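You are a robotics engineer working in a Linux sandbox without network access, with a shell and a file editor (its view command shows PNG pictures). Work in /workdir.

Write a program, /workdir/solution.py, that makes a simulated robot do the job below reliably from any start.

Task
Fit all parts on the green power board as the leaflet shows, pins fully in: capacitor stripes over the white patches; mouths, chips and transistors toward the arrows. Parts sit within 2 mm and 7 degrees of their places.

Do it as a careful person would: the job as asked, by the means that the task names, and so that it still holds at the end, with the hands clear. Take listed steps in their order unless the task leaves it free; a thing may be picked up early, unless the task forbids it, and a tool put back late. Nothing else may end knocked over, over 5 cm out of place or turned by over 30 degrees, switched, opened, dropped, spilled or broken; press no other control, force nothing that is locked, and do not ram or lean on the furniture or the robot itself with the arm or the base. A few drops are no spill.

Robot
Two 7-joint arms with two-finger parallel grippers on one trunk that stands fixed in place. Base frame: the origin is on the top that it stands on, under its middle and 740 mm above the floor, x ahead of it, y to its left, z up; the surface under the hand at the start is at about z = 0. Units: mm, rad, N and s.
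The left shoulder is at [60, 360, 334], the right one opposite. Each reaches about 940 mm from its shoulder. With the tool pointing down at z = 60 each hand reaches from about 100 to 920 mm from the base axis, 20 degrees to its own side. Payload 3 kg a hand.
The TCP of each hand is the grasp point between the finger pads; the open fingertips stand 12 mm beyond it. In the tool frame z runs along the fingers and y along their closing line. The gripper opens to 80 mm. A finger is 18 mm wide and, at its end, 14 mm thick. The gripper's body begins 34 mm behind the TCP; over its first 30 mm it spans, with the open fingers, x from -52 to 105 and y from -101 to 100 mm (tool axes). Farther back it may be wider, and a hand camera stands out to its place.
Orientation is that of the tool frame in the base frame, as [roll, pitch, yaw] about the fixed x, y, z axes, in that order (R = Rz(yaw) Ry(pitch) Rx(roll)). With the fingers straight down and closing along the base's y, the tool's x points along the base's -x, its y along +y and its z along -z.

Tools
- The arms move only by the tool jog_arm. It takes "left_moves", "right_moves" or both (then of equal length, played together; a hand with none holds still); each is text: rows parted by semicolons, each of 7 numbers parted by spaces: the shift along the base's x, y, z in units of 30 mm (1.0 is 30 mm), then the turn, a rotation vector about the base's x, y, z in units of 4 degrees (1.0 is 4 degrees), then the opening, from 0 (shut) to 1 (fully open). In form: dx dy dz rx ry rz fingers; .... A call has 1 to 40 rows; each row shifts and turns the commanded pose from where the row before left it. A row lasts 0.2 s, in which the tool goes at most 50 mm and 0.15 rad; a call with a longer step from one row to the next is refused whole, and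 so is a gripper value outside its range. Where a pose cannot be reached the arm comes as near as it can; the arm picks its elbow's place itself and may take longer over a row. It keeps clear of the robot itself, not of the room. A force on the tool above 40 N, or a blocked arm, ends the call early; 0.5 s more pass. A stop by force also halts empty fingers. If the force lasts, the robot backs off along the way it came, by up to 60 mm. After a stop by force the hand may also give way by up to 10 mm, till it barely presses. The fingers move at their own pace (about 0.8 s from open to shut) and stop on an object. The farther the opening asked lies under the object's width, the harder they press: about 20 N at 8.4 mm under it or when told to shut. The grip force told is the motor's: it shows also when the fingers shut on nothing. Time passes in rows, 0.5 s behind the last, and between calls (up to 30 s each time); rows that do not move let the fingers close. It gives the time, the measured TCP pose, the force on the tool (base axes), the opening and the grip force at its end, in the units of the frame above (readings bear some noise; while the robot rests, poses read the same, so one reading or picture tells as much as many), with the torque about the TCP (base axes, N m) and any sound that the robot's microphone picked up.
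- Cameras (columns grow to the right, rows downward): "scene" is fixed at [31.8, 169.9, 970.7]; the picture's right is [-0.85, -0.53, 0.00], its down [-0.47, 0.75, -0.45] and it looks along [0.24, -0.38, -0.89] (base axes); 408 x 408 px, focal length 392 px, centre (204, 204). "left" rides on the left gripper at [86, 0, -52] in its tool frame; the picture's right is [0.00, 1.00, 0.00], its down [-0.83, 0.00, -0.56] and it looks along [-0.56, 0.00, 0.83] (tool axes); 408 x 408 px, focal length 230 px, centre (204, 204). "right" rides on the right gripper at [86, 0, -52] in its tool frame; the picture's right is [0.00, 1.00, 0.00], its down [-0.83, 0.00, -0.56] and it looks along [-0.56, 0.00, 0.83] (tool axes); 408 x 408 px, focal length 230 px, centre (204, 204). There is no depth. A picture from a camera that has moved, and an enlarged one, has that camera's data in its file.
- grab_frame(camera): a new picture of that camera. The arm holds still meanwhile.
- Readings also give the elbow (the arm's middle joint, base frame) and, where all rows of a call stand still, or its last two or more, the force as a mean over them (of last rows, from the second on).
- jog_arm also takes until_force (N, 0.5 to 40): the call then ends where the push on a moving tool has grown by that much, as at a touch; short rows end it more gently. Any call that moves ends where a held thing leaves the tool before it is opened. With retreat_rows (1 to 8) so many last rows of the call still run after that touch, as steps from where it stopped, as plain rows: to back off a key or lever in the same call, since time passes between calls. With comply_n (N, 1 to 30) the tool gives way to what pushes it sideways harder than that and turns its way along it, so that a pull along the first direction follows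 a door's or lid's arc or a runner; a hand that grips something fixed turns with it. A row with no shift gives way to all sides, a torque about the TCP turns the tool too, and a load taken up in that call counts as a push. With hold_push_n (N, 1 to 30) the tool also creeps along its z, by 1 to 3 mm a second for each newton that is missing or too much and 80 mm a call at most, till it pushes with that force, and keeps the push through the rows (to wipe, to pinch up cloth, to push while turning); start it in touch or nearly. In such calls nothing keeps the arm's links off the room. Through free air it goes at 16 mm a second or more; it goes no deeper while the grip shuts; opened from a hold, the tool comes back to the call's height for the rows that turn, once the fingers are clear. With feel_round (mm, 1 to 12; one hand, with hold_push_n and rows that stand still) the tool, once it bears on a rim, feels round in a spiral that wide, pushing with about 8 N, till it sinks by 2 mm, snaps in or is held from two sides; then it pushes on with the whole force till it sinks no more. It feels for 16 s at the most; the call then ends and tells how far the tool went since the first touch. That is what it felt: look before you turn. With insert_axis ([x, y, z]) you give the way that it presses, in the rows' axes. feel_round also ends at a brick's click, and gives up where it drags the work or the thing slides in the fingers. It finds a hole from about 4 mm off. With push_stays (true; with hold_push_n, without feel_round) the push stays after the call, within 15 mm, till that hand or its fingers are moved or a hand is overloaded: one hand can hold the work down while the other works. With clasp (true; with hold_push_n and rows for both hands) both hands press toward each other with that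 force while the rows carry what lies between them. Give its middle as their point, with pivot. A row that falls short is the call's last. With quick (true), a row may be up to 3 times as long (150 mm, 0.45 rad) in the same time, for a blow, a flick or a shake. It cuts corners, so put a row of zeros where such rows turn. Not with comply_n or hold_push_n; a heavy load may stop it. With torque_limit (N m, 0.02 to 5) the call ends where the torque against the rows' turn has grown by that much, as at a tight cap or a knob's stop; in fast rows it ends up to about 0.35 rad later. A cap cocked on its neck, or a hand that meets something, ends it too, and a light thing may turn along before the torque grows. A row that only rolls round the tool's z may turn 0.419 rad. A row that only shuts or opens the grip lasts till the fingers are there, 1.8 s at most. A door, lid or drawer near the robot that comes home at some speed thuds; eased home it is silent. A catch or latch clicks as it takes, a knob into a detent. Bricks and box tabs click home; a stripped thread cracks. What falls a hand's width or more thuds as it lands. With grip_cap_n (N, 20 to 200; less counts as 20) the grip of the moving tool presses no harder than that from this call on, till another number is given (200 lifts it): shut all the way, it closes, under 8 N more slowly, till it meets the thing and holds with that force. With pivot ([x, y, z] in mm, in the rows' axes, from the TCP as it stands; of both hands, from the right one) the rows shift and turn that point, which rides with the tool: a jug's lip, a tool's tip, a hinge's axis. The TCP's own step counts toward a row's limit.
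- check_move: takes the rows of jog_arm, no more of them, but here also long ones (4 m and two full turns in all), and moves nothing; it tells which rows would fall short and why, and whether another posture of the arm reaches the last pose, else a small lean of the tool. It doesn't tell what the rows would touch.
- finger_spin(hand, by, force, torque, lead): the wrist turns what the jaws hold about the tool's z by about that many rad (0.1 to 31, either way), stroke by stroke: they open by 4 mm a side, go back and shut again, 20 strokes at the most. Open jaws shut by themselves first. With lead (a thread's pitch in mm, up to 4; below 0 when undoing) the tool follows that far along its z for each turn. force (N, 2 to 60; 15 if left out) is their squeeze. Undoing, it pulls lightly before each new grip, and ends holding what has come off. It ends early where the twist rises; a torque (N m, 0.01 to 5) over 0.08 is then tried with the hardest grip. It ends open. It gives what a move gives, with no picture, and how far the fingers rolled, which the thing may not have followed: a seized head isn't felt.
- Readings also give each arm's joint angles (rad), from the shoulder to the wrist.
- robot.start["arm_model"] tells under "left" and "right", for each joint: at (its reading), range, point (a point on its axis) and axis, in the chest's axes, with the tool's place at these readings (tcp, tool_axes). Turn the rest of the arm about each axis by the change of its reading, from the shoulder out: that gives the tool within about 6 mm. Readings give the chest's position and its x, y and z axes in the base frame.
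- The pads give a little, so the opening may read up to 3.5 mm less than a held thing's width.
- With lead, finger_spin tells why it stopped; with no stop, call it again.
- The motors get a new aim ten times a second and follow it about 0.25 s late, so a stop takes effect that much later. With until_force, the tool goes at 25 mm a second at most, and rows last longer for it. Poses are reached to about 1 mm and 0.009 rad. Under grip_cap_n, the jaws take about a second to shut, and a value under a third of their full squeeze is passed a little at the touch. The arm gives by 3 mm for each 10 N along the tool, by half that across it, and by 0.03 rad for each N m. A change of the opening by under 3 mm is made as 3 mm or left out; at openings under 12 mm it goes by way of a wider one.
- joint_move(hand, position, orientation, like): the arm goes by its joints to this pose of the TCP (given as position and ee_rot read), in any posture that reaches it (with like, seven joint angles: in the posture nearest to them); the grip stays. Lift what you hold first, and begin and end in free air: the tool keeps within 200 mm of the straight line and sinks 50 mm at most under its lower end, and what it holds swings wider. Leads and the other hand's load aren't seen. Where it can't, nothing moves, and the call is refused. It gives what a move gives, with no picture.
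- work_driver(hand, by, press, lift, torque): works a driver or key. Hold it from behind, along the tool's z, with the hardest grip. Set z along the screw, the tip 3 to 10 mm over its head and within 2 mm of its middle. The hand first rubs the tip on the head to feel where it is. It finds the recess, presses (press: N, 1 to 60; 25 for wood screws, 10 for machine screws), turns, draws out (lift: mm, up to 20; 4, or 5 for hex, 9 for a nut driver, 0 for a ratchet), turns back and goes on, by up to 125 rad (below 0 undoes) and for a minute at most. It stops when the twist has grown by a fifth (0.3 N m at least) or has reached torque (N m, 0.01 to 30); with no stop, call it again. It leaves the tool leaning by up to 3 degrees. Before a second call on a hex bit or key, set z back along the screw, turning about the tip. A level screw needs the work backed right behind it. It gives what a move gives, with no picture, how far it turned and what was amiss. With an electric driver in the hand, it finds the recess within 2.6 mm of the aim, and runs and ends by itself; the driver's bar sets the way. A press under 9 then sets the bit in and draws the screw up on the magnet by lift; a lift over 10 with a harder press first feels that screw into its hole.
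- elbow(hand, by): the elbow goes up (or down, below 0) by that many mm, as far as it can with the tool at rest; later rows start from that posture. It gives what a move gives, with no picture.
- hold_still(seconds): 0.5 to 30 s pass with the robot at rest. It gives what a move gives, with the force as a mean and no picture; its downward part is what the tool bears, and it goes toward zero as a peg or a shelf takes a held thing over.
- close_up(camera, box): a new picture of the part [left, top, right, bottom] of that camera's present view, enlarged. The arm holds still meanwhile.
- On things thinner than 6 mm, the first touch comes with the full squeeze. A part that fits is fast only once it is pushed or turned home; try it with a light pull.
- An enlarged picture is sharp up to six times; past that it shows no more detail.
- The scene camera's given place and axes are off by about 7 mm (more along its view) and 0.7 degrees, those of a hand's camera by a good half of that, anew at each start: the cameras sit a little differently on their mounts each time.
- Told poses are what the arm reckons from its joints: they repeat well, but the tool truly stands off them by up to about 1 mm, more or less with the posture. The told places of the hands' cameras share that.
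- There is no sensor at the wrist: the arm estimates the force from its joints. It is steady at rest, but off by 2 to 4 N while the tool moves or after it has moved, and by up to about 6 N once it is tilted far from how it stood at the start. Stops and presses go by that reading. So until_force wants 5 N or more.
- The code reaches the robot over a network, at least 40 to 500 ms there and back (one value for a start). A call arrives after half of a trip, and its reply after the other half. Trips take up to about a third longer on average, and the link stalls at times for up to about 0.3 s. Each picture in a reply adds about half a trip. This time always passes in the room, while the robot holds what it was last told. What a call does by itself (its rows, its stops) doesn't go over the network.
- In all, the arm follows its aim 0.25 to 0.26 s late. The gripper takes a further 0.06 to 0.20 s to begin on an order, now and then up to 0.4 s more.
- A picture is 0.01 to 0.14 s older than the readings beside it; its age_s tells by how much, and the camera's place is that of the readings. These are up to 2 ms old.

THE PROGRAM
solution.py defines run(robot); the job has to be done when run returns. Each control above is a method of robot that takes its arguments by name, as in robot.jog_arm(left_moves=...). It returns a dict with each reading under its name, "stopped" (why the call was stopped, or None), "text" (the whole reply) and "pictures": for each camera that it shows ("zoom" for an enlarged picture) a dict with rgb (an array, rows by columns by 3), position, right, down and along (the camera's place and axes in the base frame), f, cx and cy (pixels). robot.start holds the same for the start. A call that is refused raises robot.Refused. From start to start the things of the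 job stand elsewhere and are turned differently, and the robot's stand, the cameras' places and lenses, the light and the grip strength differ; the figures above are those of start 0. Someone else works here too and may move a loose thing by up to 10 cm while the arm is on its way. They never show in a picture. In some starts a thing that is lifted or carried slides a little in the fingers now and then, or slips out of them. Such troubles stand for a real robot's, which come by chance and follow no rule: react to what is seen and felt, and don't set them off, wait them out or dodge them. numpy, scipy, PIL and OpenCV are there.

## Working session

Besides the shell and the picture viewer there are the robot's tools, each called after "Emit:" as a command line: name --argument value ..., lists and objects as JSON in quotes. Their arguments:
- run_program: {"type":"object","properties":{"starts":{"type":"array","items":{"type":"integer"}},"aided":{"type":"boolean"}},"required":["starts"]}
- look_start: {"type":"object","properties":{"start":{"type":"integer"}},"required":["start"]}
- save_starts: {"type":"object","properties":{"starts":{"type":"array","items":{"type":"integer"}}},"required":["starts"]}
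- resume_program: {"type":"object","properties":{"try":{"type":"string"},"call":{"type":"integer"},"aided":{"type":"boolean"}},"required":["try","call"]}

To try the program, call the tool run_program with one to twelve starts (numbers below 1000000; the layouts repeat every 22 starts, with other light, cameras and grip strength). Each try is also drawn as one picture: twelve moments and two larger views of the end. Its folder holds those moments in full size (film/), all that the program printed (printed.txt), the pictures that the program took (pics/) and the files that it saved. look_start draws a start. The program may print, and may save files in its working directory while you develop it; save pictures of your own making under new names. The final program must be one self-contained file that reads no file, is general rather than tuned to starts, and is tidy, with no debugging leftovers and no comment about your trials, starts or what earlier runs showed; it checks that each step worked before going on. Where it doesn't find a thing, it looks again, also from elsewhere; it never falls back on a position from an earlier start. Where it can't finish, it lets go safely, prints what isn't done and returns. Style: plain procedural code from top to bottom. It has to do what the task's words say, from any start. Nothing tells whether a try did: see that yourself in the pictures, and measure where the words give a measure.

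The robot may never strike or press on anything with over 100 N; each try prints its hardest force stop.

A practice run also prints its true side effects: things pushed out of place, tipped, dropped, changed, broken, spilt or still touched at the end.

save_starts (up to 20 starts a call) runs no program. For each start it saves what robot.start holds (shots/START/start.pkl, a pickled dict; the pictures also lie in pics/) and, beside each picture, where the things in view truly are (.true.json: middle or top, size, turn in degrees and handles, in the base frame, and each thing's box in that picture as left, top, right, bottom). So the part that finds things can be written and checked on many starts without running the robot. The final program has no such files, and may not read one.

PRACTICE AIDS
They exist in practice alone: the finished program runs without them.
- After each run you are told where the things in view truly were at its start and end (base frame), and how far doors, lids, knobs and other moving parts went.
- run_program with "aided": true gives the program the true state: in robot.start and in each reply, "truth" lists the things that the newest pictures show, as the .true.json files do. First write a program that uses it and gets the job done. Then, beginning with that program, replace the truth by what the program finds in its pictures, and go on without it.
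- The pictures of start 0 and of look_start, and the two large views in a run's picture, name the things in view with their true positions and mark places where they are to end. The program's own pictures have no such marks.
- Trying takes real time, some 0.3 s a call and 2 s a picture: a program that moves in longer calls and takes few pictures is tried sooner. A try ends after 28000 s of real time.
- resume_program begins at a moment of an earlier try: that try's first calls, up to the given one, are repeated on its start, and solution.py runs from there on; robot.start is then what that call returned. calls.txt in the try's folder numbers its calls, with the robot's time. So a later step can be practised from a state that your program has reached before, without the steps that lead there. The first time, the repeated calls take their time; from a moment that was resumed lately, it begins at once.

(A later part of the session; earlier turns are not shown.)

Emit:
run_program --starts '[4,5]' --aided true

```text
start 4: the program ran to its end; ended at 867 s after 370 calls; force stops 0; side effects: none; picture: runs/020_start4/film.png
truly, at the start (base frame, mm): fuse holder middle [265.0, -494.0, 15.0], turned 112.0 degrees; yellow film capacitor middle [168.0, -129.0, 6.0], turned -38.0 degrees; yellow film capacitor middle [496.0, 246.0, 6.0], turned 34.0 degrees; blue relay middle [446.0, 174.0, 17.0], turned -113.0 degrees; green terminal middle [330.0, 271.0, 7.0], turned -14.0 degrees; orange terminal middle [312.0, -306.0, 7.0], turned 179.0 degrees; drum inductor middle [445.0, -184.0, 9.0], turned -166.0 degrees; drum inductor middle [605.0, -396.0, 9.0], turned -1.0 degrees; small capacitor middle [480.0, -559.0, 8.0], turned 14.0 degrees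; small capacitor middle [136.0, 227.0, 8.0], turned -82.0 degrees; small capacitor middle [145.0, 82.0, 8.0], turned 7.0 degrees; ring choke middle [139.0, 149.0, 17.0], turned 88.0 degrees; large transformer middle [489.0, -283.0, 18.0], turned 152.0 degrees; red control card middle [320.0, -531.0, 10.0], turned -76.0 degrees; large capacitor middle [267.0, 11.0, 20.0], turned 73.0 degrees; large capacitor middle [503.0, -220.0, 13.0], turned -77.0 degrees
truly, at the end (base frame, mm): fuse holder middle [258.0, -496.0, 15.0], turned 113.0 degrees; yellow film capacitor middle [168.0, -129.0, 6.0], turned -38.0 degrees; yellow film capacitor middle [496.0, 246.0, 6.0], turned 34.0 degrees; blue relay middle [320.0, -40.0, 30.0], turned -89.0 degrees; green terminal middle [366.0, -30.0, 30.0], turned -180.0 degrees; orange terminal middle [312.0, -306.0, 7.0], turned 179.0 degrees; drum inductor middle [445.0, -184.0, 9.0], turned -166.0 degrees; drum inductor middle [605.0, -396.0, 9.0], turned -1.0 degrees; small capacitor middle [480.0, -559.0, 8.0], turned 14.0 degrees; small capacitor middle [136.0, 227.0, 8.0], turned -82.0 degrees; small capacitor middle [404.0, -44.0, 15.0], turned 22.0 degrees; small capacitor middle [145.0, 82.0, 8.0], turned 7.0 degrees; ring choke middle [139.0, 149.0, 17.0], turned 88.0 degrees; large transformer middle [489.0, -283.0, 18.0], turned 152.0 degrees; red control card middle [315.0, -537.0, 9.0], turned -72.0 degrees; large capacitor middle [268.0, 16.0, 19.0], turned 75.0 degrees
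missing [3] cpu 139

start 5: the program ran to its end; ended at 818 s after 491 calls; force stops 0; side effects: pb mains0 is still touched; picture: runs/020_start5/film.png
truly, at the start (base frame, mm): fuse holder middle [489.0, -610.0, 6.0], turned -143.0 degrees; yellow film capacitor middle [420.0, -528.0, 6.0], turned -110.0 degrees; blue relay middle [332.0, -370.0, 13.0], turned -42.0 degrees; green terminal middle [276.0, -229.0, 16.0], turned -91.0 degrees; orange terminal middle [136.0, -925.0, 7.0], turned 158.0 degrees; drum inductor middle [287.0, -987.0, 9.0], turned -134.0 degrees; drum inductor middle [492.0, -709.0, 9.0], turned -106.0 degrees; small capacitor middle [452.0, -645.0, 8.0], turned -7.0 degrees; small capacitor middle [474.0, -572.0, 8.0], turned 121.0 degrees; small capacitor middle [344.0, -22.0, 8.0], turned 123.0 degrees; small capacitor middle [405.0, -323.0, 19.0], turned -26.0 degrees; ring choke middle [284.0, -339.0, 19.0], turned -29.0 degrees; large transformer middle [199.0, -646.0, 18.0], turned 112.0 degrees; red control card middle [431.0, -610.0, 4.0], turned -154.0 degrees; large capacitor middle [465.0, -394.0, 13.0], turned -133.0 degrees; large capacitor middle [141.0, -737.0, 13.0], turned -16.0 degrees
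truly, at the end (base frame, mm): fuse holder middle [128.0, -97.0, 6.0], turned -51.0 degrees; yellow film capacitor middle [420.0, -528.0, 6.0], turned -110.0 degrees; yellow film capacitor middle [163.0, -265.0, 6.0], turned -18.0 degrees; blue relay middle [381.0, 62.0, 28.0], turned -168.0 degrees; green terminal middle [187.0, -5.0, 61.0], turned 82.0 degrees; orange terminal middle [136.0, -925.0, 7.0], turned 158.0 degrees; drum inductor middle [287.0, -987.0, 9.0], turned -134.0 degrees; drum inductor middle [492.0, -709.0, 9.0], turned -106.0 degrees; small capacitor middle [452.0, -645.0, 8.0], turned -7.0 degrees; small capacitor middle [474.0, -572.0, 8.0], turned 121.0 degrees; small capacitor middle [344.0, -22.0, 8.0], turned 123.0 degrees; small capacitor middle [406.0, -323.0, 19.0], turned -26.0 degrees; ring choke middle [285.0, -340.0, 19.0], turned -29.0 degrees; large transformer middle [199.0, -646.0, 18.0], turned 112.0 degrees; red control card middle [431.0, -610.0, 4.0], turned -154.0 degrees; large capacitor middle [465.0, -394.0, 13.0], turned -133.0 degrees
^^^^^^^^^^^^
  File "solution.py", line 509, in arm_room
    middles = arm_balls(hand, q)
  File "solution.py", line 494, in arm_balls
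    T, points, axes = forward(hand, q)
                      ~~~~~~~^^^^^^^^^
  File "solution.py", line 321, in forward
    for i, step in enumerate(Rotation.from_rotvec(m["axis"] * (q - m["at"])[:, None]).as_matrix()):
                                                               ~~^~~~~~~~~
TypeError: unsupported operand type(s) for -: 'NoneType' and 'float'

missing [0, 3, 5] cpu 173
```

```bash
cd /workdir; for r in runs/020*; do echo $r; grep -v "scan (\|own_fit" $r/log.txt | cut -c1-170 | head -90; done
```

```text
runs/020_start4
  23   49  calibrate right -> True  p2-10 
  35   80  calibrate left -> True  p11-14 
  54  142  survey -> None  p15-22 cpu30
  54  142  ===== 0 relay
  54  142  seating_grips 0 -> [164 {l seat w13 c0.0 -0.0 0.0 15.0 sl0 cl-0}]   
  54  142  --- locate relay
  57  151  examine <relay 444 175 19 t13 s49 c0.26 e0.35 p0.00> -> [[4 <relay 446 174 19 t0 s127 c0.72 e0.77 p0.00>] pic23] T:d0 dz-0 t0 p23-23 
  57  151  choose_grip -> {l pry w13+10 c-2.1 -0.0 0.0 19.0 sl0 cl-0}   
  63  168  look_again -> <relay 446 174 19 t1 s299 c0.77 e0.73 p0.00> T:d0 dz-0 t0 p24-24 
  63  168  choose_grip -> {l pry w13+10 c-2.2 -0.0 0.0 19.0 sl0 cl-0}   
  67  177  take_hold -> True g12.2/80.0  
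  69  186   follow l True  off [ 1.1 -0.3 -0.3] F [3.0, 5.0, 0.9] 
  70  186   has_slipped -> True  p26-26 
  72  190   follow l True  off [ 0.4 -0.3 -0.2] F [1.0, 1.8, 0.9] 
  72  190  pry -> (444 170 19) g23.5/80.0 p25-26 
  72  190  --- locate relay
  75  194  examine <relay 441 162 26 t48 s500 c1.00 e1.00 p0.00> -> [[4 <relay 440 160 19 t0 s115 c0.68 e0.68 p0.00>] pic27] T:d1 dz-0 t5 p27-27 
  75  194  choose_grip -> {r pry w13+10 c-1.0 -1.2 0.0 16.9 sl12 cl-0}   
  81  213  look_again -> <relay 441 160 20 t3 s276 c0.72 e0.71 p0.00> T:d0 dz1 t5 p28-28 
  81  213  choose_grip -> {l pry w13+10 c1.7 3.4 0.0 20.9 sl35 cl-0}   
  81  213   travel right (230 -360 438) -> False   
  87  232  look_again -> <relay 441 159 19 t3 s252 c0.74 e0.75 p0.00> T:d1 dz0 t5 p29-29 
  87  232  choose_grip -> {r pry w13+10 c-0.5 -1.2 0.0 14.4 sl12 cl-0}   
  92  248  look_again -> <relay 441 160 20 t3 s281 c0.73 e0.71 p0.00> T:d0 dz1 t5 p30-30 
  92  248  choose_grip -> {l pry w13+10 c1.7 3.4 0.0 20.9 sl35 cl-0}   
  97  262  look_again -> <relay 441 159 19 t5 s241 c0.74 e0.68 p0.00> T:d1 dz0 t5 p31-31 
  97  262  choose_grip -> {r pry w13+10 c-0.8 -1.2 0.0 16.9 sl12 cl-0}   
 102  278  look_again -> <relay 441 159 19 t3 s283 c0.74 e0.71 p0.00> T:d1 dz0 t5 p32-32 
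 102  278  choose_grip -> {r pry w13+10 c-0.9 -1.2 0.0 14.4 sl12 cl-0}   
 106  287  take_hold -> True g23.5/12.5  
 108  294   follow r True  off [0.1 0.8 1.1] F [4.2, 5.9, 2.5] 
 109  294   has_slipped -> False  p34-34 
 110  297   follow r True 9 off [-0.4  0.5  0.4] F [3.8, -0.5, -2.6] 
 111  297   foam_has_moved -> False  p35-35 
 111  297  pry -> (439 156 44) g23.5/12.5 p33-35 
 122  324   measure_held [pic36 pic37 pic38] -> {r seat w13+10 c-0.9 -0.2 -0.0 15.5 sl25 cl0}   
 122  324  inspect -> {r seat w13+10 c-0.9 -0.2 -0.0 15.5 sl25 cl0} g60.5/12.5 p36-38 
 122  324  seatable -> None   
 131  349  put_down -> None   
 131  349  --- locate relay
 133  351  examine <relay 440 -0 15 t0 s500 c1.00 e1.00 p0.00> -> [[4 <relay 439 -2 15 t0 s84 c0.68 e0.32 p0.00>] pic39] T:d1 dz0 t0 p39-39 
 133  351  choose_grip -> {l seat w13+10 c0.0 -0.0 0.0 17.5 sl0 cl-0}   
 138  365  look_again -> <relay 439 -0 15 t1 s213 c0.76 e0.35 p0.00> T:d2 dz0 t0 p40-40 
 138  365  choose_grip -> {l seat w13+10 c0.0 -0.0 0.0 17.5 sl0 cl-0}   
 142  374  take_hold -> True g12.2/23.5  
 151  393   follow l False  off [-0.1 -0.1 -0.3] F [2.7, 0.7, 0.1] left hand out of reach, approached as far as the arm can: row 6 (row 6: joint 7 at its end (1 is at the
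 153  396   measure_held [pic41 pic42 pic43] -> {l seat w13+10 c0.0 -0.9 0.6 17.3 sl1 cl1}   
 153  396  inspect -> {l seat w13+10 c0.0 -0.9 0.6 17.3 sl1 cl1} g12.2/60.5 p41-43 
 158  406   sight_place -> (319 -40 22)  p44-44 
 160  408   has_slipped -> True  p45-45 
 160  408  set_in 0 -> False  p44-45 
 162  415     STOP joint_move inspect stopped (left hand): the held thing left the tool; the commanded pose is now the measured one [340. 100. 196.] [ 230. -360.  438.]
 162  415     LOST inspect {'left': 'relay', 'right': None} [340. 100. 196.]
 162  415     SOUND heard: thud
 162  415    travel left (360 108 156) -> False   
 162  415   meet left -> False   
 162  415   meet left -> False   
 162  415   meet left -> False   
 162  415   meet left -> False   
 162  415  inspect -> None g0.0/60.5  
 162  415  --- locate relay
 184  456  survey -> None  p47-54 
 186  460  scan_board -> None  p55-55 
 188  470  examine <relay 346 -9 28 t91 s119 c0.72 e0.47 p0.20> -> [[4 <relay 344 -16 28 t90 s182 c0.76 e0.54 p0.52>] pic56] T:d2 dz-3 t90 p56-56 
 188  470  choose_grip -> {r hand over w29+10 c1.3 0.0 12.8 8.5 sl100 cl-90}   
 192  478  look_again -> <relay 345 -14 29 t92 s307 c0.57 e0.48 p0.57> T:d5 dz-2 t90 p57-57 
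 192  478  choose_grip -> {r hand over w29+10 c1.2 0.0 10.9 8.9 sl100 cl-90}   
 196  487  take_hold -> True g0.0/28.0  
 204  504   measure_held [pic58 pic59] -> {r hand over w29+10 c1.2 0.1 8.5 11.0 sl99 cl-91}   
 207  510   take_hold -> True g11.8/28.0  
 209  514  hand_over -> {l seat w13 c0.7 -0.0 0.0 27.5 sl0 cl-0} g11.8/37.0 p58-59 
 219  539   follow l False  off [-0.2  0.5 -0.6] F [4.3, 1.5, 1.2] left hand out of reach, approached as far as the arm can: row 6 (row 6: joint 7 at its end (1 is at the
 221  542   measure_held [pic60 pic61 pic62] -> {l seat w13 c0.7 -0.5 0.4 28.6 sl1 cl1}   
 221  542  inspect -> {l seat w13 c0.7 -0.5 0.4 28.6 sl1 cl1} g11.8/60.0 p60-62 
 225  552   sight_place -> (319 -40 22)  p63-63 
 227  555   has_slipped -> False  p64-64 
 233  566    follow l False 6 off [ 0.8 -0.5  2.9] F [-0.3, -0.6, 0.5] 
 233  566   peck -> True   
 234  566   has_slipped -> False  p65-65 
 236  570  set_in 0 -> True  p63-65 
 237  570  sits 0 pic66 -> True   
 237  570  CONFIRM 0 True truth True d0.2 y1 t0 z18
 237  570  RESULT 0 True 428s examine4 pry2 put_down1 inspect4 survey1 LOST1 STOP1 travel2
 237  570  ===== 3 fuse holder
 237  570  seating_grips 3 -> [65 {l seat w12 c0.6 -0.0 0.0 15.0 sl0 cl-0}]   
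 237  570  --- locate fuse holder
 240  578  examine <fuse ho 265 -494 16 t1 s100 c0.53 e0.39 p0.00> -> [[4 <fuse ho 264 -494 17 t1 s173 c0.92 e0.78 p0.00>] pic67] T:d1 dz-1 t0 p67-67 
 240  578  choose_grip -> {r pry w32+10 c2.2 -0.0 -2.4 16.5 sl24 cl-90}   
 243  585  look_again -> <fuse ho 264 -494 17 t1 s321 c0.82 e0.65 p0.00> T:d1 dz-1 t0 p68-68 
 243  585  choose_grip -> {r pry w32+10 c2.4 0.0 2.4 16.5 sl24 cl90}   
runs/020_start5
  13   24  calibrate right -> True  p2-5 
  26   53    REFUSED joint_move left [ 367. -352.  198.] it found no way there; nothing moved
  27   60    follow l False  off [-3.4 -2.4 -4.7] F [0.8, -1.5, 1.0] left hand out of reach, approached as far as the arm can: row 24 (row 24: the arm would meet the othe
  27   60   travel left (367 -352 198) -> False   
  37   78  calibrate left -> False  p6-13 
  56  130  survey -> None  p14-21 cpu29
  56  130  ===== 0 relay
  56  130  seating_grips 0 -> [45 {r seat w29 c1.5 0.0 2.4 19.5 sl24 cl90}]   
  56  130  --- locate relay
  58  136  examine <relay 332 -369 15 t2 s109 c0.53 e0.34 p0.00> -> [[4 <relay 332 -370 15 t0 s85 c0.67 e0.34 p0.00>] pic22] T:d0 dz0 t0 p22-22 
  58  136  choose_grip -> {l seat w13+6 c2.6 -2.4 0.0 22.0 sl24 cl-0}   
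  63  147  look_again -> <relay 333 -374 16 t80 s122 c0.50 e0.30 p0.21> T:d4 dz2 t0 p23-23 
  63  147  choose_grip -> {l hand over w13+10 c2.9 5.9 -0.0 -3.5 sl100 cl180}   
  67  153  take_hold -> True g12.5/79.9  
  74  163   measure_held [pic24 pic25] -> {l hand over w13+10 c2.9 1.0 -2.3 -1.4 sl113 cl-180}   
  77  167   take_hold -> True g12.5/24.4  
  79  172  hand_over -> {r seat w29 c1.5 0.0 2.4 22.0 sl24 cl90} g21.4/24.4 p24-25 
  91  190   measure_held [pic26 pic27 pic28] -> {r seat w29 c1.5 0.9 0.0 21.6 sl19 cl90}   
  91  190  inspect -> {r seat w29 c1.5 0.9 0.0 21.6 sl19 cl90} g60.3/24.4 p26-28 
  96  198   sight_place -> (320 -440 22)  p29-29 
  98  199   has_slipped -> False  p30-30 
 104  206    follow r False 6 off [ 0.4 -0.   7.1] F [-0.2, 0.6, 2.7] 
 109  210    follow r False 6 off [ 0.1 -0.   7.1] F [-1.2, 1.1, 2.8] 
 114  215    follow r False 6 off [ 0.1 -0.4  7.3] F [-0.7, -0.6, 1.6] 
 119  220    follow r False 6 off [-0.4  0.   7. ] F [1.8, 1.4, 2.2] 
 124  225    follow r False 6 off [-0.   0.2  7.1] F [1.0, 0.9, 2.0] 
 129  229    follow r False 6 off [0.1 0.6 7. ] F [0.0, 0.1, 1.1] 
 134  234    follow r False 6 off [-0.4 -0.4  7.2] F [0.0, -0.5, 1.1] 
 139  239    follow r False 6 off [0.5 0.2 7.2] F [-0.2, 1.1, 2.4] 
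 144  244    follow r False 6 off [-0.2 -0.3  7.1] F [1.0, -0.4, 1.8] 
 149  248    follow r False 6 off [-0.   0.5  7. ] F [0.5, 0.6, 2.8] 
 154  253    follow r False 6 off [-0.3 -0.4  7.2] F [0.2, 0.6, 3.4] 
 157  256    follow r False 6 off [0.3 0.2 7.1] F [0.7, -0.3, 3.4] 
 160  259    follow r False 6 off [-0.1  0.1  7.1] F [-0.5, 0.7, 3.0] 
 165  264    follow r False 6 off [0.3 0.2 7. ] F [-0.5, -0.6, 3.4] 
 170  269    follow r False 6 off [-0.2 -0.5  7.2] F [-0.7, -0.5, 1.4] 
 175  273    follow r False 6 off [ 0.1 -0.4  7. ] F [-1.9, -0.4, 2.1] 
 180  278    follow r False 6 off [0.1 0.2 7.1] F [0.6, 0.2, 2.7] 
 185  282    follow r False 6 off [-0.4  0.5  7. ] F [-0.4, -0.3, 2.5] 
 190  287    follow r False 6 off [ 0.5 -0.2  7. ] F [0.6, 1.5, 1.3] 
 190  287   peck -> False   
 191  289  set_in 0 -> False  p29-30 
 200  304   measure_held [pic31 pic32 pic33] -> None   
 200  304  inspect -> None g60.3/24.4 p31-33 
 206  321   follow r False 7 off [ 0.2  0.9 14.5] F [0.1, 1.7, 2.9] 
 208  323  put_down -> None   
 208  323  --- locate relay
 210  325  examine <relay 380 61 30 t0 s500 c1.00 e1.00 p0.00> -> [[4 <relay 380 64 14 t90 s90 c0.67 e0.33 p0.82>] pic34] T:d2 dz-14 t90 p34-34 
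 210  325  choose_grip -> None   
 210  325  --- locate relay
 212  329  examine <relay 380 64 14 t90 s500 c1.00 e1.00 p0.00> -> [[4 <relay 380 64 15 t90 s93 c0.70 e0.42 p0.71>] pic35] T:d2 dz-13 t90 p35-35 
 212  329  choose_grip -> None   
 212  329  --- locate relay
 214  331  examine <relay 380 64 15 t90 s500 c1.00 e1.00 p0.00> -> [[4 <relay 379 64 15 t90 s106 c0.78 e0.43 p0.80>] pic36] T:d2 dz-13 t90 p36-36 
 214  331  choose_grip -> None   
 214  331  --- locate relay
 216  334  examine <relay 379 64 15 t90 s500 c1.00 e1.00 p0.00> -> [[4 <relay 379 64 15 t90 s105 c0.79 e0.42 p0.78>] pic37] T:d2 dz-13 t90 p37-37 
 216  334  choose_grip -> None   
 216  334  --- locate relay
 218  337  examine <relay 379 64 15 t90 s500 c1.00 e1.00 p0.00> -> [[4 <relay 379 64 15 t90 s101 c0.74 e0.40 p0.79>] pic38] T:d2 dz-13 t90 p38-38 
 218  337  choose_grip -> None   
 218  337  --- locate relay
 220  339  examine <relay 379 64 15 t90 s500 c1.00 e1.00 p0.00> -> [[4 <relay 379 64 15 t90 s109 c0.86 e0.42 p0.80>] pic39] T:d2 dz-13 t90 p39-39 
 220  339  choose_grip -> None   
 220  339  --- locate relay
 222  342  examine <relay 379 64 15 t90 s500 c1.00 e1.00 p0.00> -> [[4 <relay 379 64 15 t90 s99 c0.73 e0.39 p0.80>] pic40] T:d2 dz-13 t90 p40-40 
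 222  342  choose_grip -> None   
 222  342  --- locate relay
 224  344  examine <relay 379 64 15 t90 s500 c1.00 e1.00 p0.00> -> [[4 <relay 379 64 15 t90 s119 c0.94 e0.43 p0.80>] pic41] T:d2 dz-13 t90 p41-41 
 224  344  choose_grip -> None   
 224  344  --- locate relay
 226  347  examine <relay 379 64 15 t90 s500 c1.00 e1.00 p0.00> -> [[4 <relay 379 64 15 t90 s98 c0.70 e0.41 p0.79>] pic42] T:d2 dz-13 t90 p42-42 
 226  347  choose_grip -> None   
 226  347  --- locate relay
 228  349  examine <relay 379 64 15 t90 s500 c1.00 e1.00 p0.00> -> [[4 <relay 379 64 15 t90 s96 c0.69 e0.41 p0.78>] pic43] T:d2 dz-13 t90 p43-43 
 228  349  choose_grip -> None   
 228  349  --- locate relay
 230  352  examine <relay 379 64 15 t90 s500 c1.00 e1.00 p0.00> -> [[4 <relay 379 64 15 t90 s99 c0.73 e0.42 p0.76>] pic44] T:d2 dz-13 t90 p44-44 
 230  352  choose_grip -> None   
 230  352  --- locate relay
 232  354  examine <relay 379 64 15 t90 s500 c1.00 e1.00 p0.00> -> [[4 <relay 379 64 15 t90 s105 c0.79 e0.43 p0.78>] pic45] T:d2 dz-13 t90 p45-45 
 232  354  choose_grip -> None   
 232  354  --- locate relay
 234  357  examine <relay 379 64 15 t90 s500 c1.00 e1.00 p0.00> -> [[4 <relay 379 64 15 t90 s100 c0.73 e0.42 p0.78>] pic46] T:d2 dz-13 t90 p46-46 
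 234  357  choose_grip -> None   
 234  357  --- locate relay
 236  360  examine <relay 379 64 15 t90 s500 c1.00 e1.00 p0.00> -> [[4 <relay 379 64 15 t90 s100 c0.73 e0.42 p0.77>] pic47] T:d2 dz-13 t90 p47-47 
 236  360  choose_grip -> None   
 236  360  --- locate relay
 238  362  examine <relay 379 64 15 t90 s500 c1.00 e1.00 p0.00> -> [[4 <relay 379 64 15 t90 s106 c0.79 e0.41 p0.80>] pic48] T:d2 dz-13 t90 p48-48 
```

```bash
cd /workdir; wc -l src/*.py dev/*.py; cat build.sh; cat src/p0.py
```

```text
    82 src/p0_head.py
    57 src/p1_data.py
   160 src/p1b_models.py
   107 src/p2_arm.py
   242 src/p3_world.py
   203 src/p4_cam.py
   259 src/p5_fit.py
   163 src/p6_survey.py
   307 src/p7_plan.py
   425 src/p8_act.py
    62 dev/base0.py
    94 dev/dbg.py
    31 dev/e1.py
    39 dev/e2.py
    13 dev/e3.py
    25 dev/load.py
    19 dev/mont.py
     1 dev/n.py
    23 dev/o.py
    22 dev/off.py
     6 dev/p.py
     5 dev/sh.py
    11 dev/sub.py
    15 dev/t1.py
     9 dev/t2.py
    15 dev/t3.py
    15 dev/t4.py
    15 dev/t5.py
     5 dev/v1.py
    40 dev/x1.py
    26 dev/x2.py
    16 dev/xh.py
  2512 total
#!/bin/bash
cd /workdir; cat src/p0_head.py src/p1_data.py src/p1b_models.py src/p[2-8]*.py "$@" > solution.pycat: src/p0.py: No such file or directory
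```

```bash
cd /workdir; cat src/p1.py src/p1b.py
```

```text
cat: src/p1.py: No such file or directory
cat: src/p1b.py: No such file or directory
```

```bash
cd /workdir; cat src/p0_head.py src/p1_data.py src/p1b_models.py
```

```text
"""Fits the 19 parts of the power board, in the order of the leaflet.

Each part is found by fitting its 3-D model to pictures of the hand cameras. A part that lies on its
side is taken by its foot and handed to the other hand, which holds it from the top. The held part
is measured with both cameras, set into its holes by touch, and looked at again.

Units are mm and degrees; poses are 4 x 4 matrices. A part's frame has its origin in the middle of
its underside, z up, and its front (stripe, mouths, chips, transistor) toward -y. The board's frame
has x along the rows of holes and y toward the leaflet.
"""
import itertools

import cv2
import numpy as np
from scipy import ndimage
from scipy.optimize import least_squares
from scipy.spatial import ConvexHull
from scipy.spatial.transform import Rotation

HANDS = ("left", "right")
OTHER = {"left": "right", "right": "left"}
S = {}  # the state of this run: the robot, its last reading, and all that has been seen so far


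# ---------------------------------------------------------------- poses

def shift(x, y, z):
    T = np.eye(4)
    T[:3, 3] = x, y, z
    return T


def twist(vector, offset=(0, 0, 0)):
    """The pose with this rotation vector (rad) and this offset."""
    T = shift(*offset)
    T[:3, :3] = cv2.Rodrigues(np.asarray(vector, float))[0]
    return T


def turn(axis, degrees):
    return twist(np.eye(3)["xyz".index(axis)] * np.radians(degrees))


def inverse(T):
    out = np.eye(4)
    out[:3, :3] = T[:3, :3].T
    out[:3, 3] = -T[:3, :3].T @ T[:3, 3]
    return out


def carry(T, points):
    return np.asarray(points, float) @ T[:3, :3].T + T[:3, 3]


def placed(T, point):
    """The pose with the orientation of T and its origin at the point."""
    out = T.copy()
    out[:3, 3] = point
    return out


def unit(v):
    return v / np.maximum(np.linalg.norm(v, axis=-1, keepdims=True), 1e-9)


def difference(A, B):
    """Shift and rotation vector (rad), in base axes, that lead from pose A to pose B."""
    return np.r_[B[:3, 3] - A[:3, 3], Rotation.from_matrix(B[:3, :3] @ A[:3, :3].T).as_rotvec()]


def apart(A, B):
    """Distance and angle between two poses."""
    d = difference(A, B)
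    return np.linalg.norm(d[:3]), np.degrees(np.linalg.norm(d[3:]))


def angle(a, b):
    return np.degrees(np.arccos(np.clip(np.dot(a, b), -1, 1)))


DOWN = turn("y", 180)


# ---------------------------------------------------------------- the board, the bench and the hand

BOARD_TOP = 21.8
FOAM_TOP = 8
TALLEST = 36
PIN_LENGTH = 4.5

# The places of the leaflet, in its order: kind, x, y and turn on the board.
PLACES = [
    ("relay", -97, 0, 0), ("film capacitor", -11, 50, 0), ("film capacitor", 91, 50, 0),
    ("fuse holder", -59, 50, 0),
    ("orange terminal", 115, -48, 90), ("green terminal", -107, 46, -90),
    ("drum inductor", 81, -48, 0), ("drum inductor", 49, -48, 0),
    ("small capacitor", -55, -48, 0), ("small capacitor", -30, -48, 0),
    ("small capacitor", -5, -48, 0), ("small capacitor", 20, -48, 0),
    ("control card", -97, -48, 0), ("transformer", 65, 0, 0), ("ring choke", 40, 50, 0),
    ("large capacitor", -53, 0, 0), ("large capacitor", -15, 0, 0),
    ("heat sink", 24, 0, 90), ("heat sink", 107, 0, -90),
]

PINS = {
    "relay": [(-10, -4), (-10, 4), (10, 0)],
    "film capacitor": [(-11, 0), (11, 0)],
    "fuse holder": [(-11, 0), (11, 0)],
    "orange terminal": [(-4, 0), (4, 0)],
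    "green terminal": [(-8, 0), (0, 0), (8, 0)],
    "drum inductor": [(-5, 0), (5, 0)],
    "small capacitor": [(0, -4), (0, 4)],
    "control card": [(-12, 0), (-4, 0), (12, 0)],
    "transformer": [(-12, 14), (0, 14), (12, 14), (-10, -14), (10, -14)],
    "ring choke": [(-10, -6), (-10, 6), (10, -6), (10, 6)],
    "large capacitor": [(0, -5), (0, 5)],
    "heat sink": [(-12.6, 0), (12.6, 0)],
}

# What stands on the bench, in the board's frame: x from, to, y from, to, height.
FURNITURE = [
    (-140, 140, -75, 75, 25), (-121, 121, -75, 75, BOARD_TOP),  # the board's carrier
    (-490, -331, 213, 460, 130), (346, 506, 213, 460, 130),  # bins
    (585, 700, -560, 560, 2000), (-900, 700, 452, 560, 2000),  # walls
]
LEAFLETS = [(-219, 216), (-900, -608)]  # x from, to; they lean back at 60 degrees from y = 245
MAP_CORNER = np.array([-900, -560])
MAP_SIZE = (1600, 1120)
MAST = (-60, 0, 68)  # x, y and radius, in the base frame

# The hand as boxes in the tool frame; a finger's y counts from its pad.
FINGER = [(-9, 9, 0, 14, -1, 12), (-9.5, 9.5, 0, 18, -8, -1), (-10, 10, 4, 22, -15, -8), (-10.5, 10.5, 9, 25, -34, -15)]
PALM = [(-19, 19, -102, 102, -108, -34), (-53, -19, -17, 17, -81, -42), (72, 109, -14, 14, -84, -47),
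        (19, 80, -5, 5, -99, -70), (-45, 45, -95, 45, -160, -108)]
ARM_RADII = np.array([90, 62, 62, 60, 60, 60, 62, 65, 60, 60, 65, 62, 72, 55, 62, 55, 48, 40, 45, 42, 24, 28])
ARM_MARGIN = 8
JOINT_MARGIN = 0.06  # rad
TUCKED = np.array([0, -1.3, 0, 2.7, 0, 1.74, 0])  # the joint angles of an arm that waits
ROUND = ("drum inductor", "small capacitor", "large capacitor")
EITHER_WAY = ("film capacitor", "fuse holder", "drum inductor", "ring choke")

# ---------------------------------------------------------------- what the parts look like

# Hue, saturation from and to, width across the hue, brightness from and to.
PAINTS = {
    "mat": (211, 0.30, 0.56, 0.045, 18, 190), "foam": (343, 0.18, 0.42, 0.05, 40, 250),
    "black": (215, -0.10, 0.16, 0.07, 0, 70), "silver": (215, -0.08, 0.26, 0.06, 75, 255),
    "white": (215, -0.08, 0.16, 0.06, 65, 255), "blue": (231, 0.42, 0.85, 0.10, 35, 255),
    "yellow": (45, 0.48, 0.85, 0.09, 50, 255), "tape": (57, 0.48, 0.85, 0.09, 45, 255),
    "orange": (20, 0.52, 0.85, 0.10, 55, 255), "copper": (20, 0.45, 0.85, 0.12, 25, 255),
    "red": (359, 0.55, 0.90, 0.10, 40, 255), "green": (130, 0.40, 0.75, 0.11, 30, 220),
    "teal": (171, 0.42, 0.80, 0.09, 25, 190), "brown": (12, 0.14, 0.45, 0.10, 18, 135),
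    "mirror": (215, -0.08, 0.26, 0.06, 75, 255),
}
PAINT_NAMES = list(PAINTS)
MIRROR = PAINT_NAMES.index("mirror")
PAINT_TABLE = np.array(list(PAINTS.values()), np.float32)


def block(paint, x, y, z):
    return paint, np.array(list(itertools.product(x, y, z)), float)


def prism(paint, outline, ends, axes="xyz"):
    """An outline in the first two of the axes, drawn out along the third."""
    points = np.array([(a, b, c) for a, b in outline for c in ends], float)
    return paint, points[:, [axes.index(axis) for axis in "xyz"]]


def arc(radius, middle=(0, 0), start=0, end=345, step=15):
    turns = np.radians(np.arange(start, end + 1, step))
    return np.c_[np.cos(turns), np.sin(turns)] * radius + middle


def rounded(x, y, radius):
    """The outline of a rectangle with these half sides and round corners."""
    quarter = arc(radius, (x - radius, y - radius), 0, 90, 22.5)
    return np.vstack([quarter * sign for sign in itertools.product((1, -1), repeat=2)])


def terminal(paint, ways):
    side = [(-6.5, 0), (6.5, 0), (6.5, 20), (-3.5, 20), (-6.5, 17)]
    solids = [prism(paint, side, (-4 * ways, 4 * ways), "yzx")]
    for x in np.arange(ways) * 8 - 4 * (ways - 1):
        solids += [block("white", (x - 2.9, x + 2.9), (-6.6, -6.5), (3, 11.2)),
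                   block("black", (x - 2, x + 2), (-6.7, -6.6), (4.6, 9.6)),
                   prism("silver", arc(2.6, (x, 1), step=30), (20, 20.1))]
    return solids


def capacitor(paint, radius, height):
    can = np.vstack([prism(paint, arc(radius), (0.6, height - 0.8))[1], prism(paint, arc(radius - 0.7), (0, height))[1]])
    return [(paint, can), prism("white", arc(radius + 0.15, (0, 0), -120, -60), (3.5, height - 0.4)),
            prism("silver", arc(0.76 * radius), (height, height + 0.1))]


SHAPES = {
    "relay": [block("blue", (-14.5, 14.5), (-6.3, 6.3), (0, 21.5)), block("white", (-12.5, -9.5), (-5, 5), (21.5, 21.6))],
    "film capacitor": [block("yellow", (-13, 13), (-5.5, 5.5), (0, 20))],
    "fuse holder": [block("black", (-16, 16), (-6, 6), (0, 10)), block("silver", (6, 11), (-3.5, 3.5), (10, 17)),
                    block("silver", (-11, -6), (-3.5, 3.5), (10, 17)), prism("white", arc(2.5, (0, 14.5), step=30), (-6, 6), "yzx")],
    "orange terminal": terminal("orange", 2),
    "green terminal": terminal("green", 3),
    "drum inductor": [prism("black", arc(9), (0, 3.3)), prism("copper", arc(7.7), (3.3, 19)), prism("black", arc(9), (19, 22))],
    "small capacitor": capacitor("teal", 8, 25.7),
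    "control card": [block("black", (-16, 16), (-4, 4), (0, 8)), block("red", (-19, 19), (-0.8, 0.8), (8, 33))],
    "transformer": [block("black", (-16, 16), (-17, 17), (0, 4)), block("black", (-18, 18), (-6, 6), (4, 27)),
                    prism("tape", rounded(11.3, 14, 3), (4, 31)), prism("red", arc(2.5, (-5, -7.7), step=30), (31, 31.1))],
    "ring choke": [block("black", (-14, 14), (-9, 9), (0, 3)), prism("green", arc(12.7, (0, 15.7)), (-5.5, 5.5), "xzy"),
                   prism("copper", arc(14, (0, 15.7), -60, 60), (-6.5, 6.5), "xzy"),
                   prism("copper", arc(14, (0, 15.7), 120, 240), (-6.5, 6.5), "xzy")],
    "large capacitor": capacitor("brown", 12.5, 36),
    "heat sink": [block("mirror", (-16, 16), (-1, 1), (0, 36)), block("black", (-5, 5), (-5.5, -1), (6, 22))]
    + [block("mirror", (x - 0.55, x + 0.55), (-6.5, 6.5), (0, 36)) for x in (-16.45, -12.7, -8.85, 8.85, 12.7, 16.45)],
}


def facets(points):
    """The planes (normal, offset) of a convex solid, and the corners that lie on each."""
    planes = np.unique(ConvexHull(points).equations.round(5) + 0.0, axis=0)
    return planes, np.abs(points @ planes[:, :3].T + planes[:, 3]).T < 0.002


def spread(a, b, spacing):
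    count = max(1, round(np.linalg.norm(b - a) / spacing))
    return a + (b - a) * (np.arange(count)[:, None] + 0.5) / count


def face_points(corners, normal, spacing):
    """A grid of points that covers a convex face, and the area for which each stands."""
    u = unit(np.cross(normal, np.eye(3)[np.argmin(np.abs(normal))]))
    axes = np.array([u, np.cross(normal, u)])
    flat = (corners - corners[0]) @ axes.T
    low, high = flat.min(0), flat.max(0)
    grid = np.array(list(itertools.product(*(spread(low[i:i + 1], high[i:i + 1], spacing)[:, 0] for i in (0, 1)))))
    outline = ConvexHull(flat)
    grid = grid[(grid @ outline.equations[:, :2].T + outline.equations[:, 2]).max(1) < 1e-6]
    return corners[0] + grid @ axes, outline.volume / max(len(grid), 1)


def packed(solids):
    """The planes of some solids in one array, and where those of each begin."""
    planes = [facets(points)[0] for points in solids]
    return np.vstack(planes), np.cumsum([0] + [len(p) for p in planes[:-1]])


def depth_inside(pack, points):
    """How deep each point lies in each solid; below 0 outside."""
    planes, starts = pack
    return -np.maximum.reduceat(points @ planes[:, :3].T + planes[:, 3], starts, axis=1)


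def first_hit(pack, eye, points):
    """For rays from the eye through the points: the first solid met (or -1), and how far before the point."""
    planes, starts = pack
    rays = points - eye
    slope = (unit(rays) @ planes[:, :3].T).astype(np.float32) + np.float32(1e-7)
    t = -(planes[:, :3] @ eye + planes[:, 3]).astype(np.float32) / slope
    enter = np.maximum.reduceat(np.where(slope < 0, t, 0), starts, axis=1)
    leave = np.minimum.reduceat(np.where(slope > 0, t, 1e6), starts, axis=1)
    enter[enter >= leave] = 1e6
    nearest = enter.min(1)
    return np.where(nearest < 1e6, enter.argmin(1), -1), np.linalg.norm(rays, axis=1) - nearest


def build_model(kind):
    """Points on the faces, edges and pins of a part, from its solids."""
    solids = [points for _, points in SHAPES[kind]]
    paints = np.array([PAINT_NAMES.index(paint) for paint, _ in SHAPES[kind]])
    pack, skin, edges = packed(solids), [], []
    for paint, points in zip(paints, solids):
        planes, on = facets(points)
        thin = np.ptp(points, axis=0).min() < 0.2
        for plane, corners in zip(planes, on):
            grid, area = face_points(points[corners], plane[:3], 1.0)
            skin += [(*p, *plane[:3], area, paint) for p in grid]
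        for i, j in itertools.combinations(range(len(planes)), 2):
            shared = points[on[i] & on[j]]
            if len(shared) >= 2 and np.linalg.norm(shared[-1] - shared[0]) > 0.5:
                along = unit(shared[-1] - shared[0])
                edges += [(*p, *along, *planes[i, :3], *planes[j, :3], thin) for p in spread(shared[0], shared[-1], 1.3)]
    skin, edges = np.array(skin), np.array(edges)
    skin = skin[depth_inside(pack, skin[:, :3] + 0.03 * skin[:, 3:6]).max(1) < 0]
    edges = edges[depth_inside(pack, edges[:, :3]).max(1) < 0.02]
    tips = np.array([(x, y, -PIN_LENGTH) for x, y in PINS[kind]])
    return dict(solids=solids, paints=paints, pack=pack, skin=skin, edges=edges, tips=tips,
                corners=np.vstack(solids + [tips]), middle=np.array([0, 0, skin[:, 2].max() / 2]),
                pins=np.vstack([tips + [0, 0, up] for up in (1.0, 1.7, 2.4, 3.1, 3.8)]))


MODELS = {kind: build_model(kind) for kind in SHAPES}
CARRIER = packed([block("black", (-139, 139), (-74, 74), (0, BOARD_TOP - 0.5))[1]])

# Of these paints a part shows at least so many square mm, however it lies.
MARKS = {
    "relay": [("blue", 90)], "film capacitor": [("yellow", 120)], "fuse holder": [("black", 100)],
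    "orange terminal": [("orange", 60)], "green terminal": [("green", 90)], "drum inductor": [("copper", 60), ("black", 150)],
    "small capacitor": [("teal", 40)], "control card": [("red", 80)], "transformer": [("tape", 150)],
    "ring choke": [("copper", 30)], "large capacitor": [("brown", 90)], "heat sink": [("silver", 200)],
}
```

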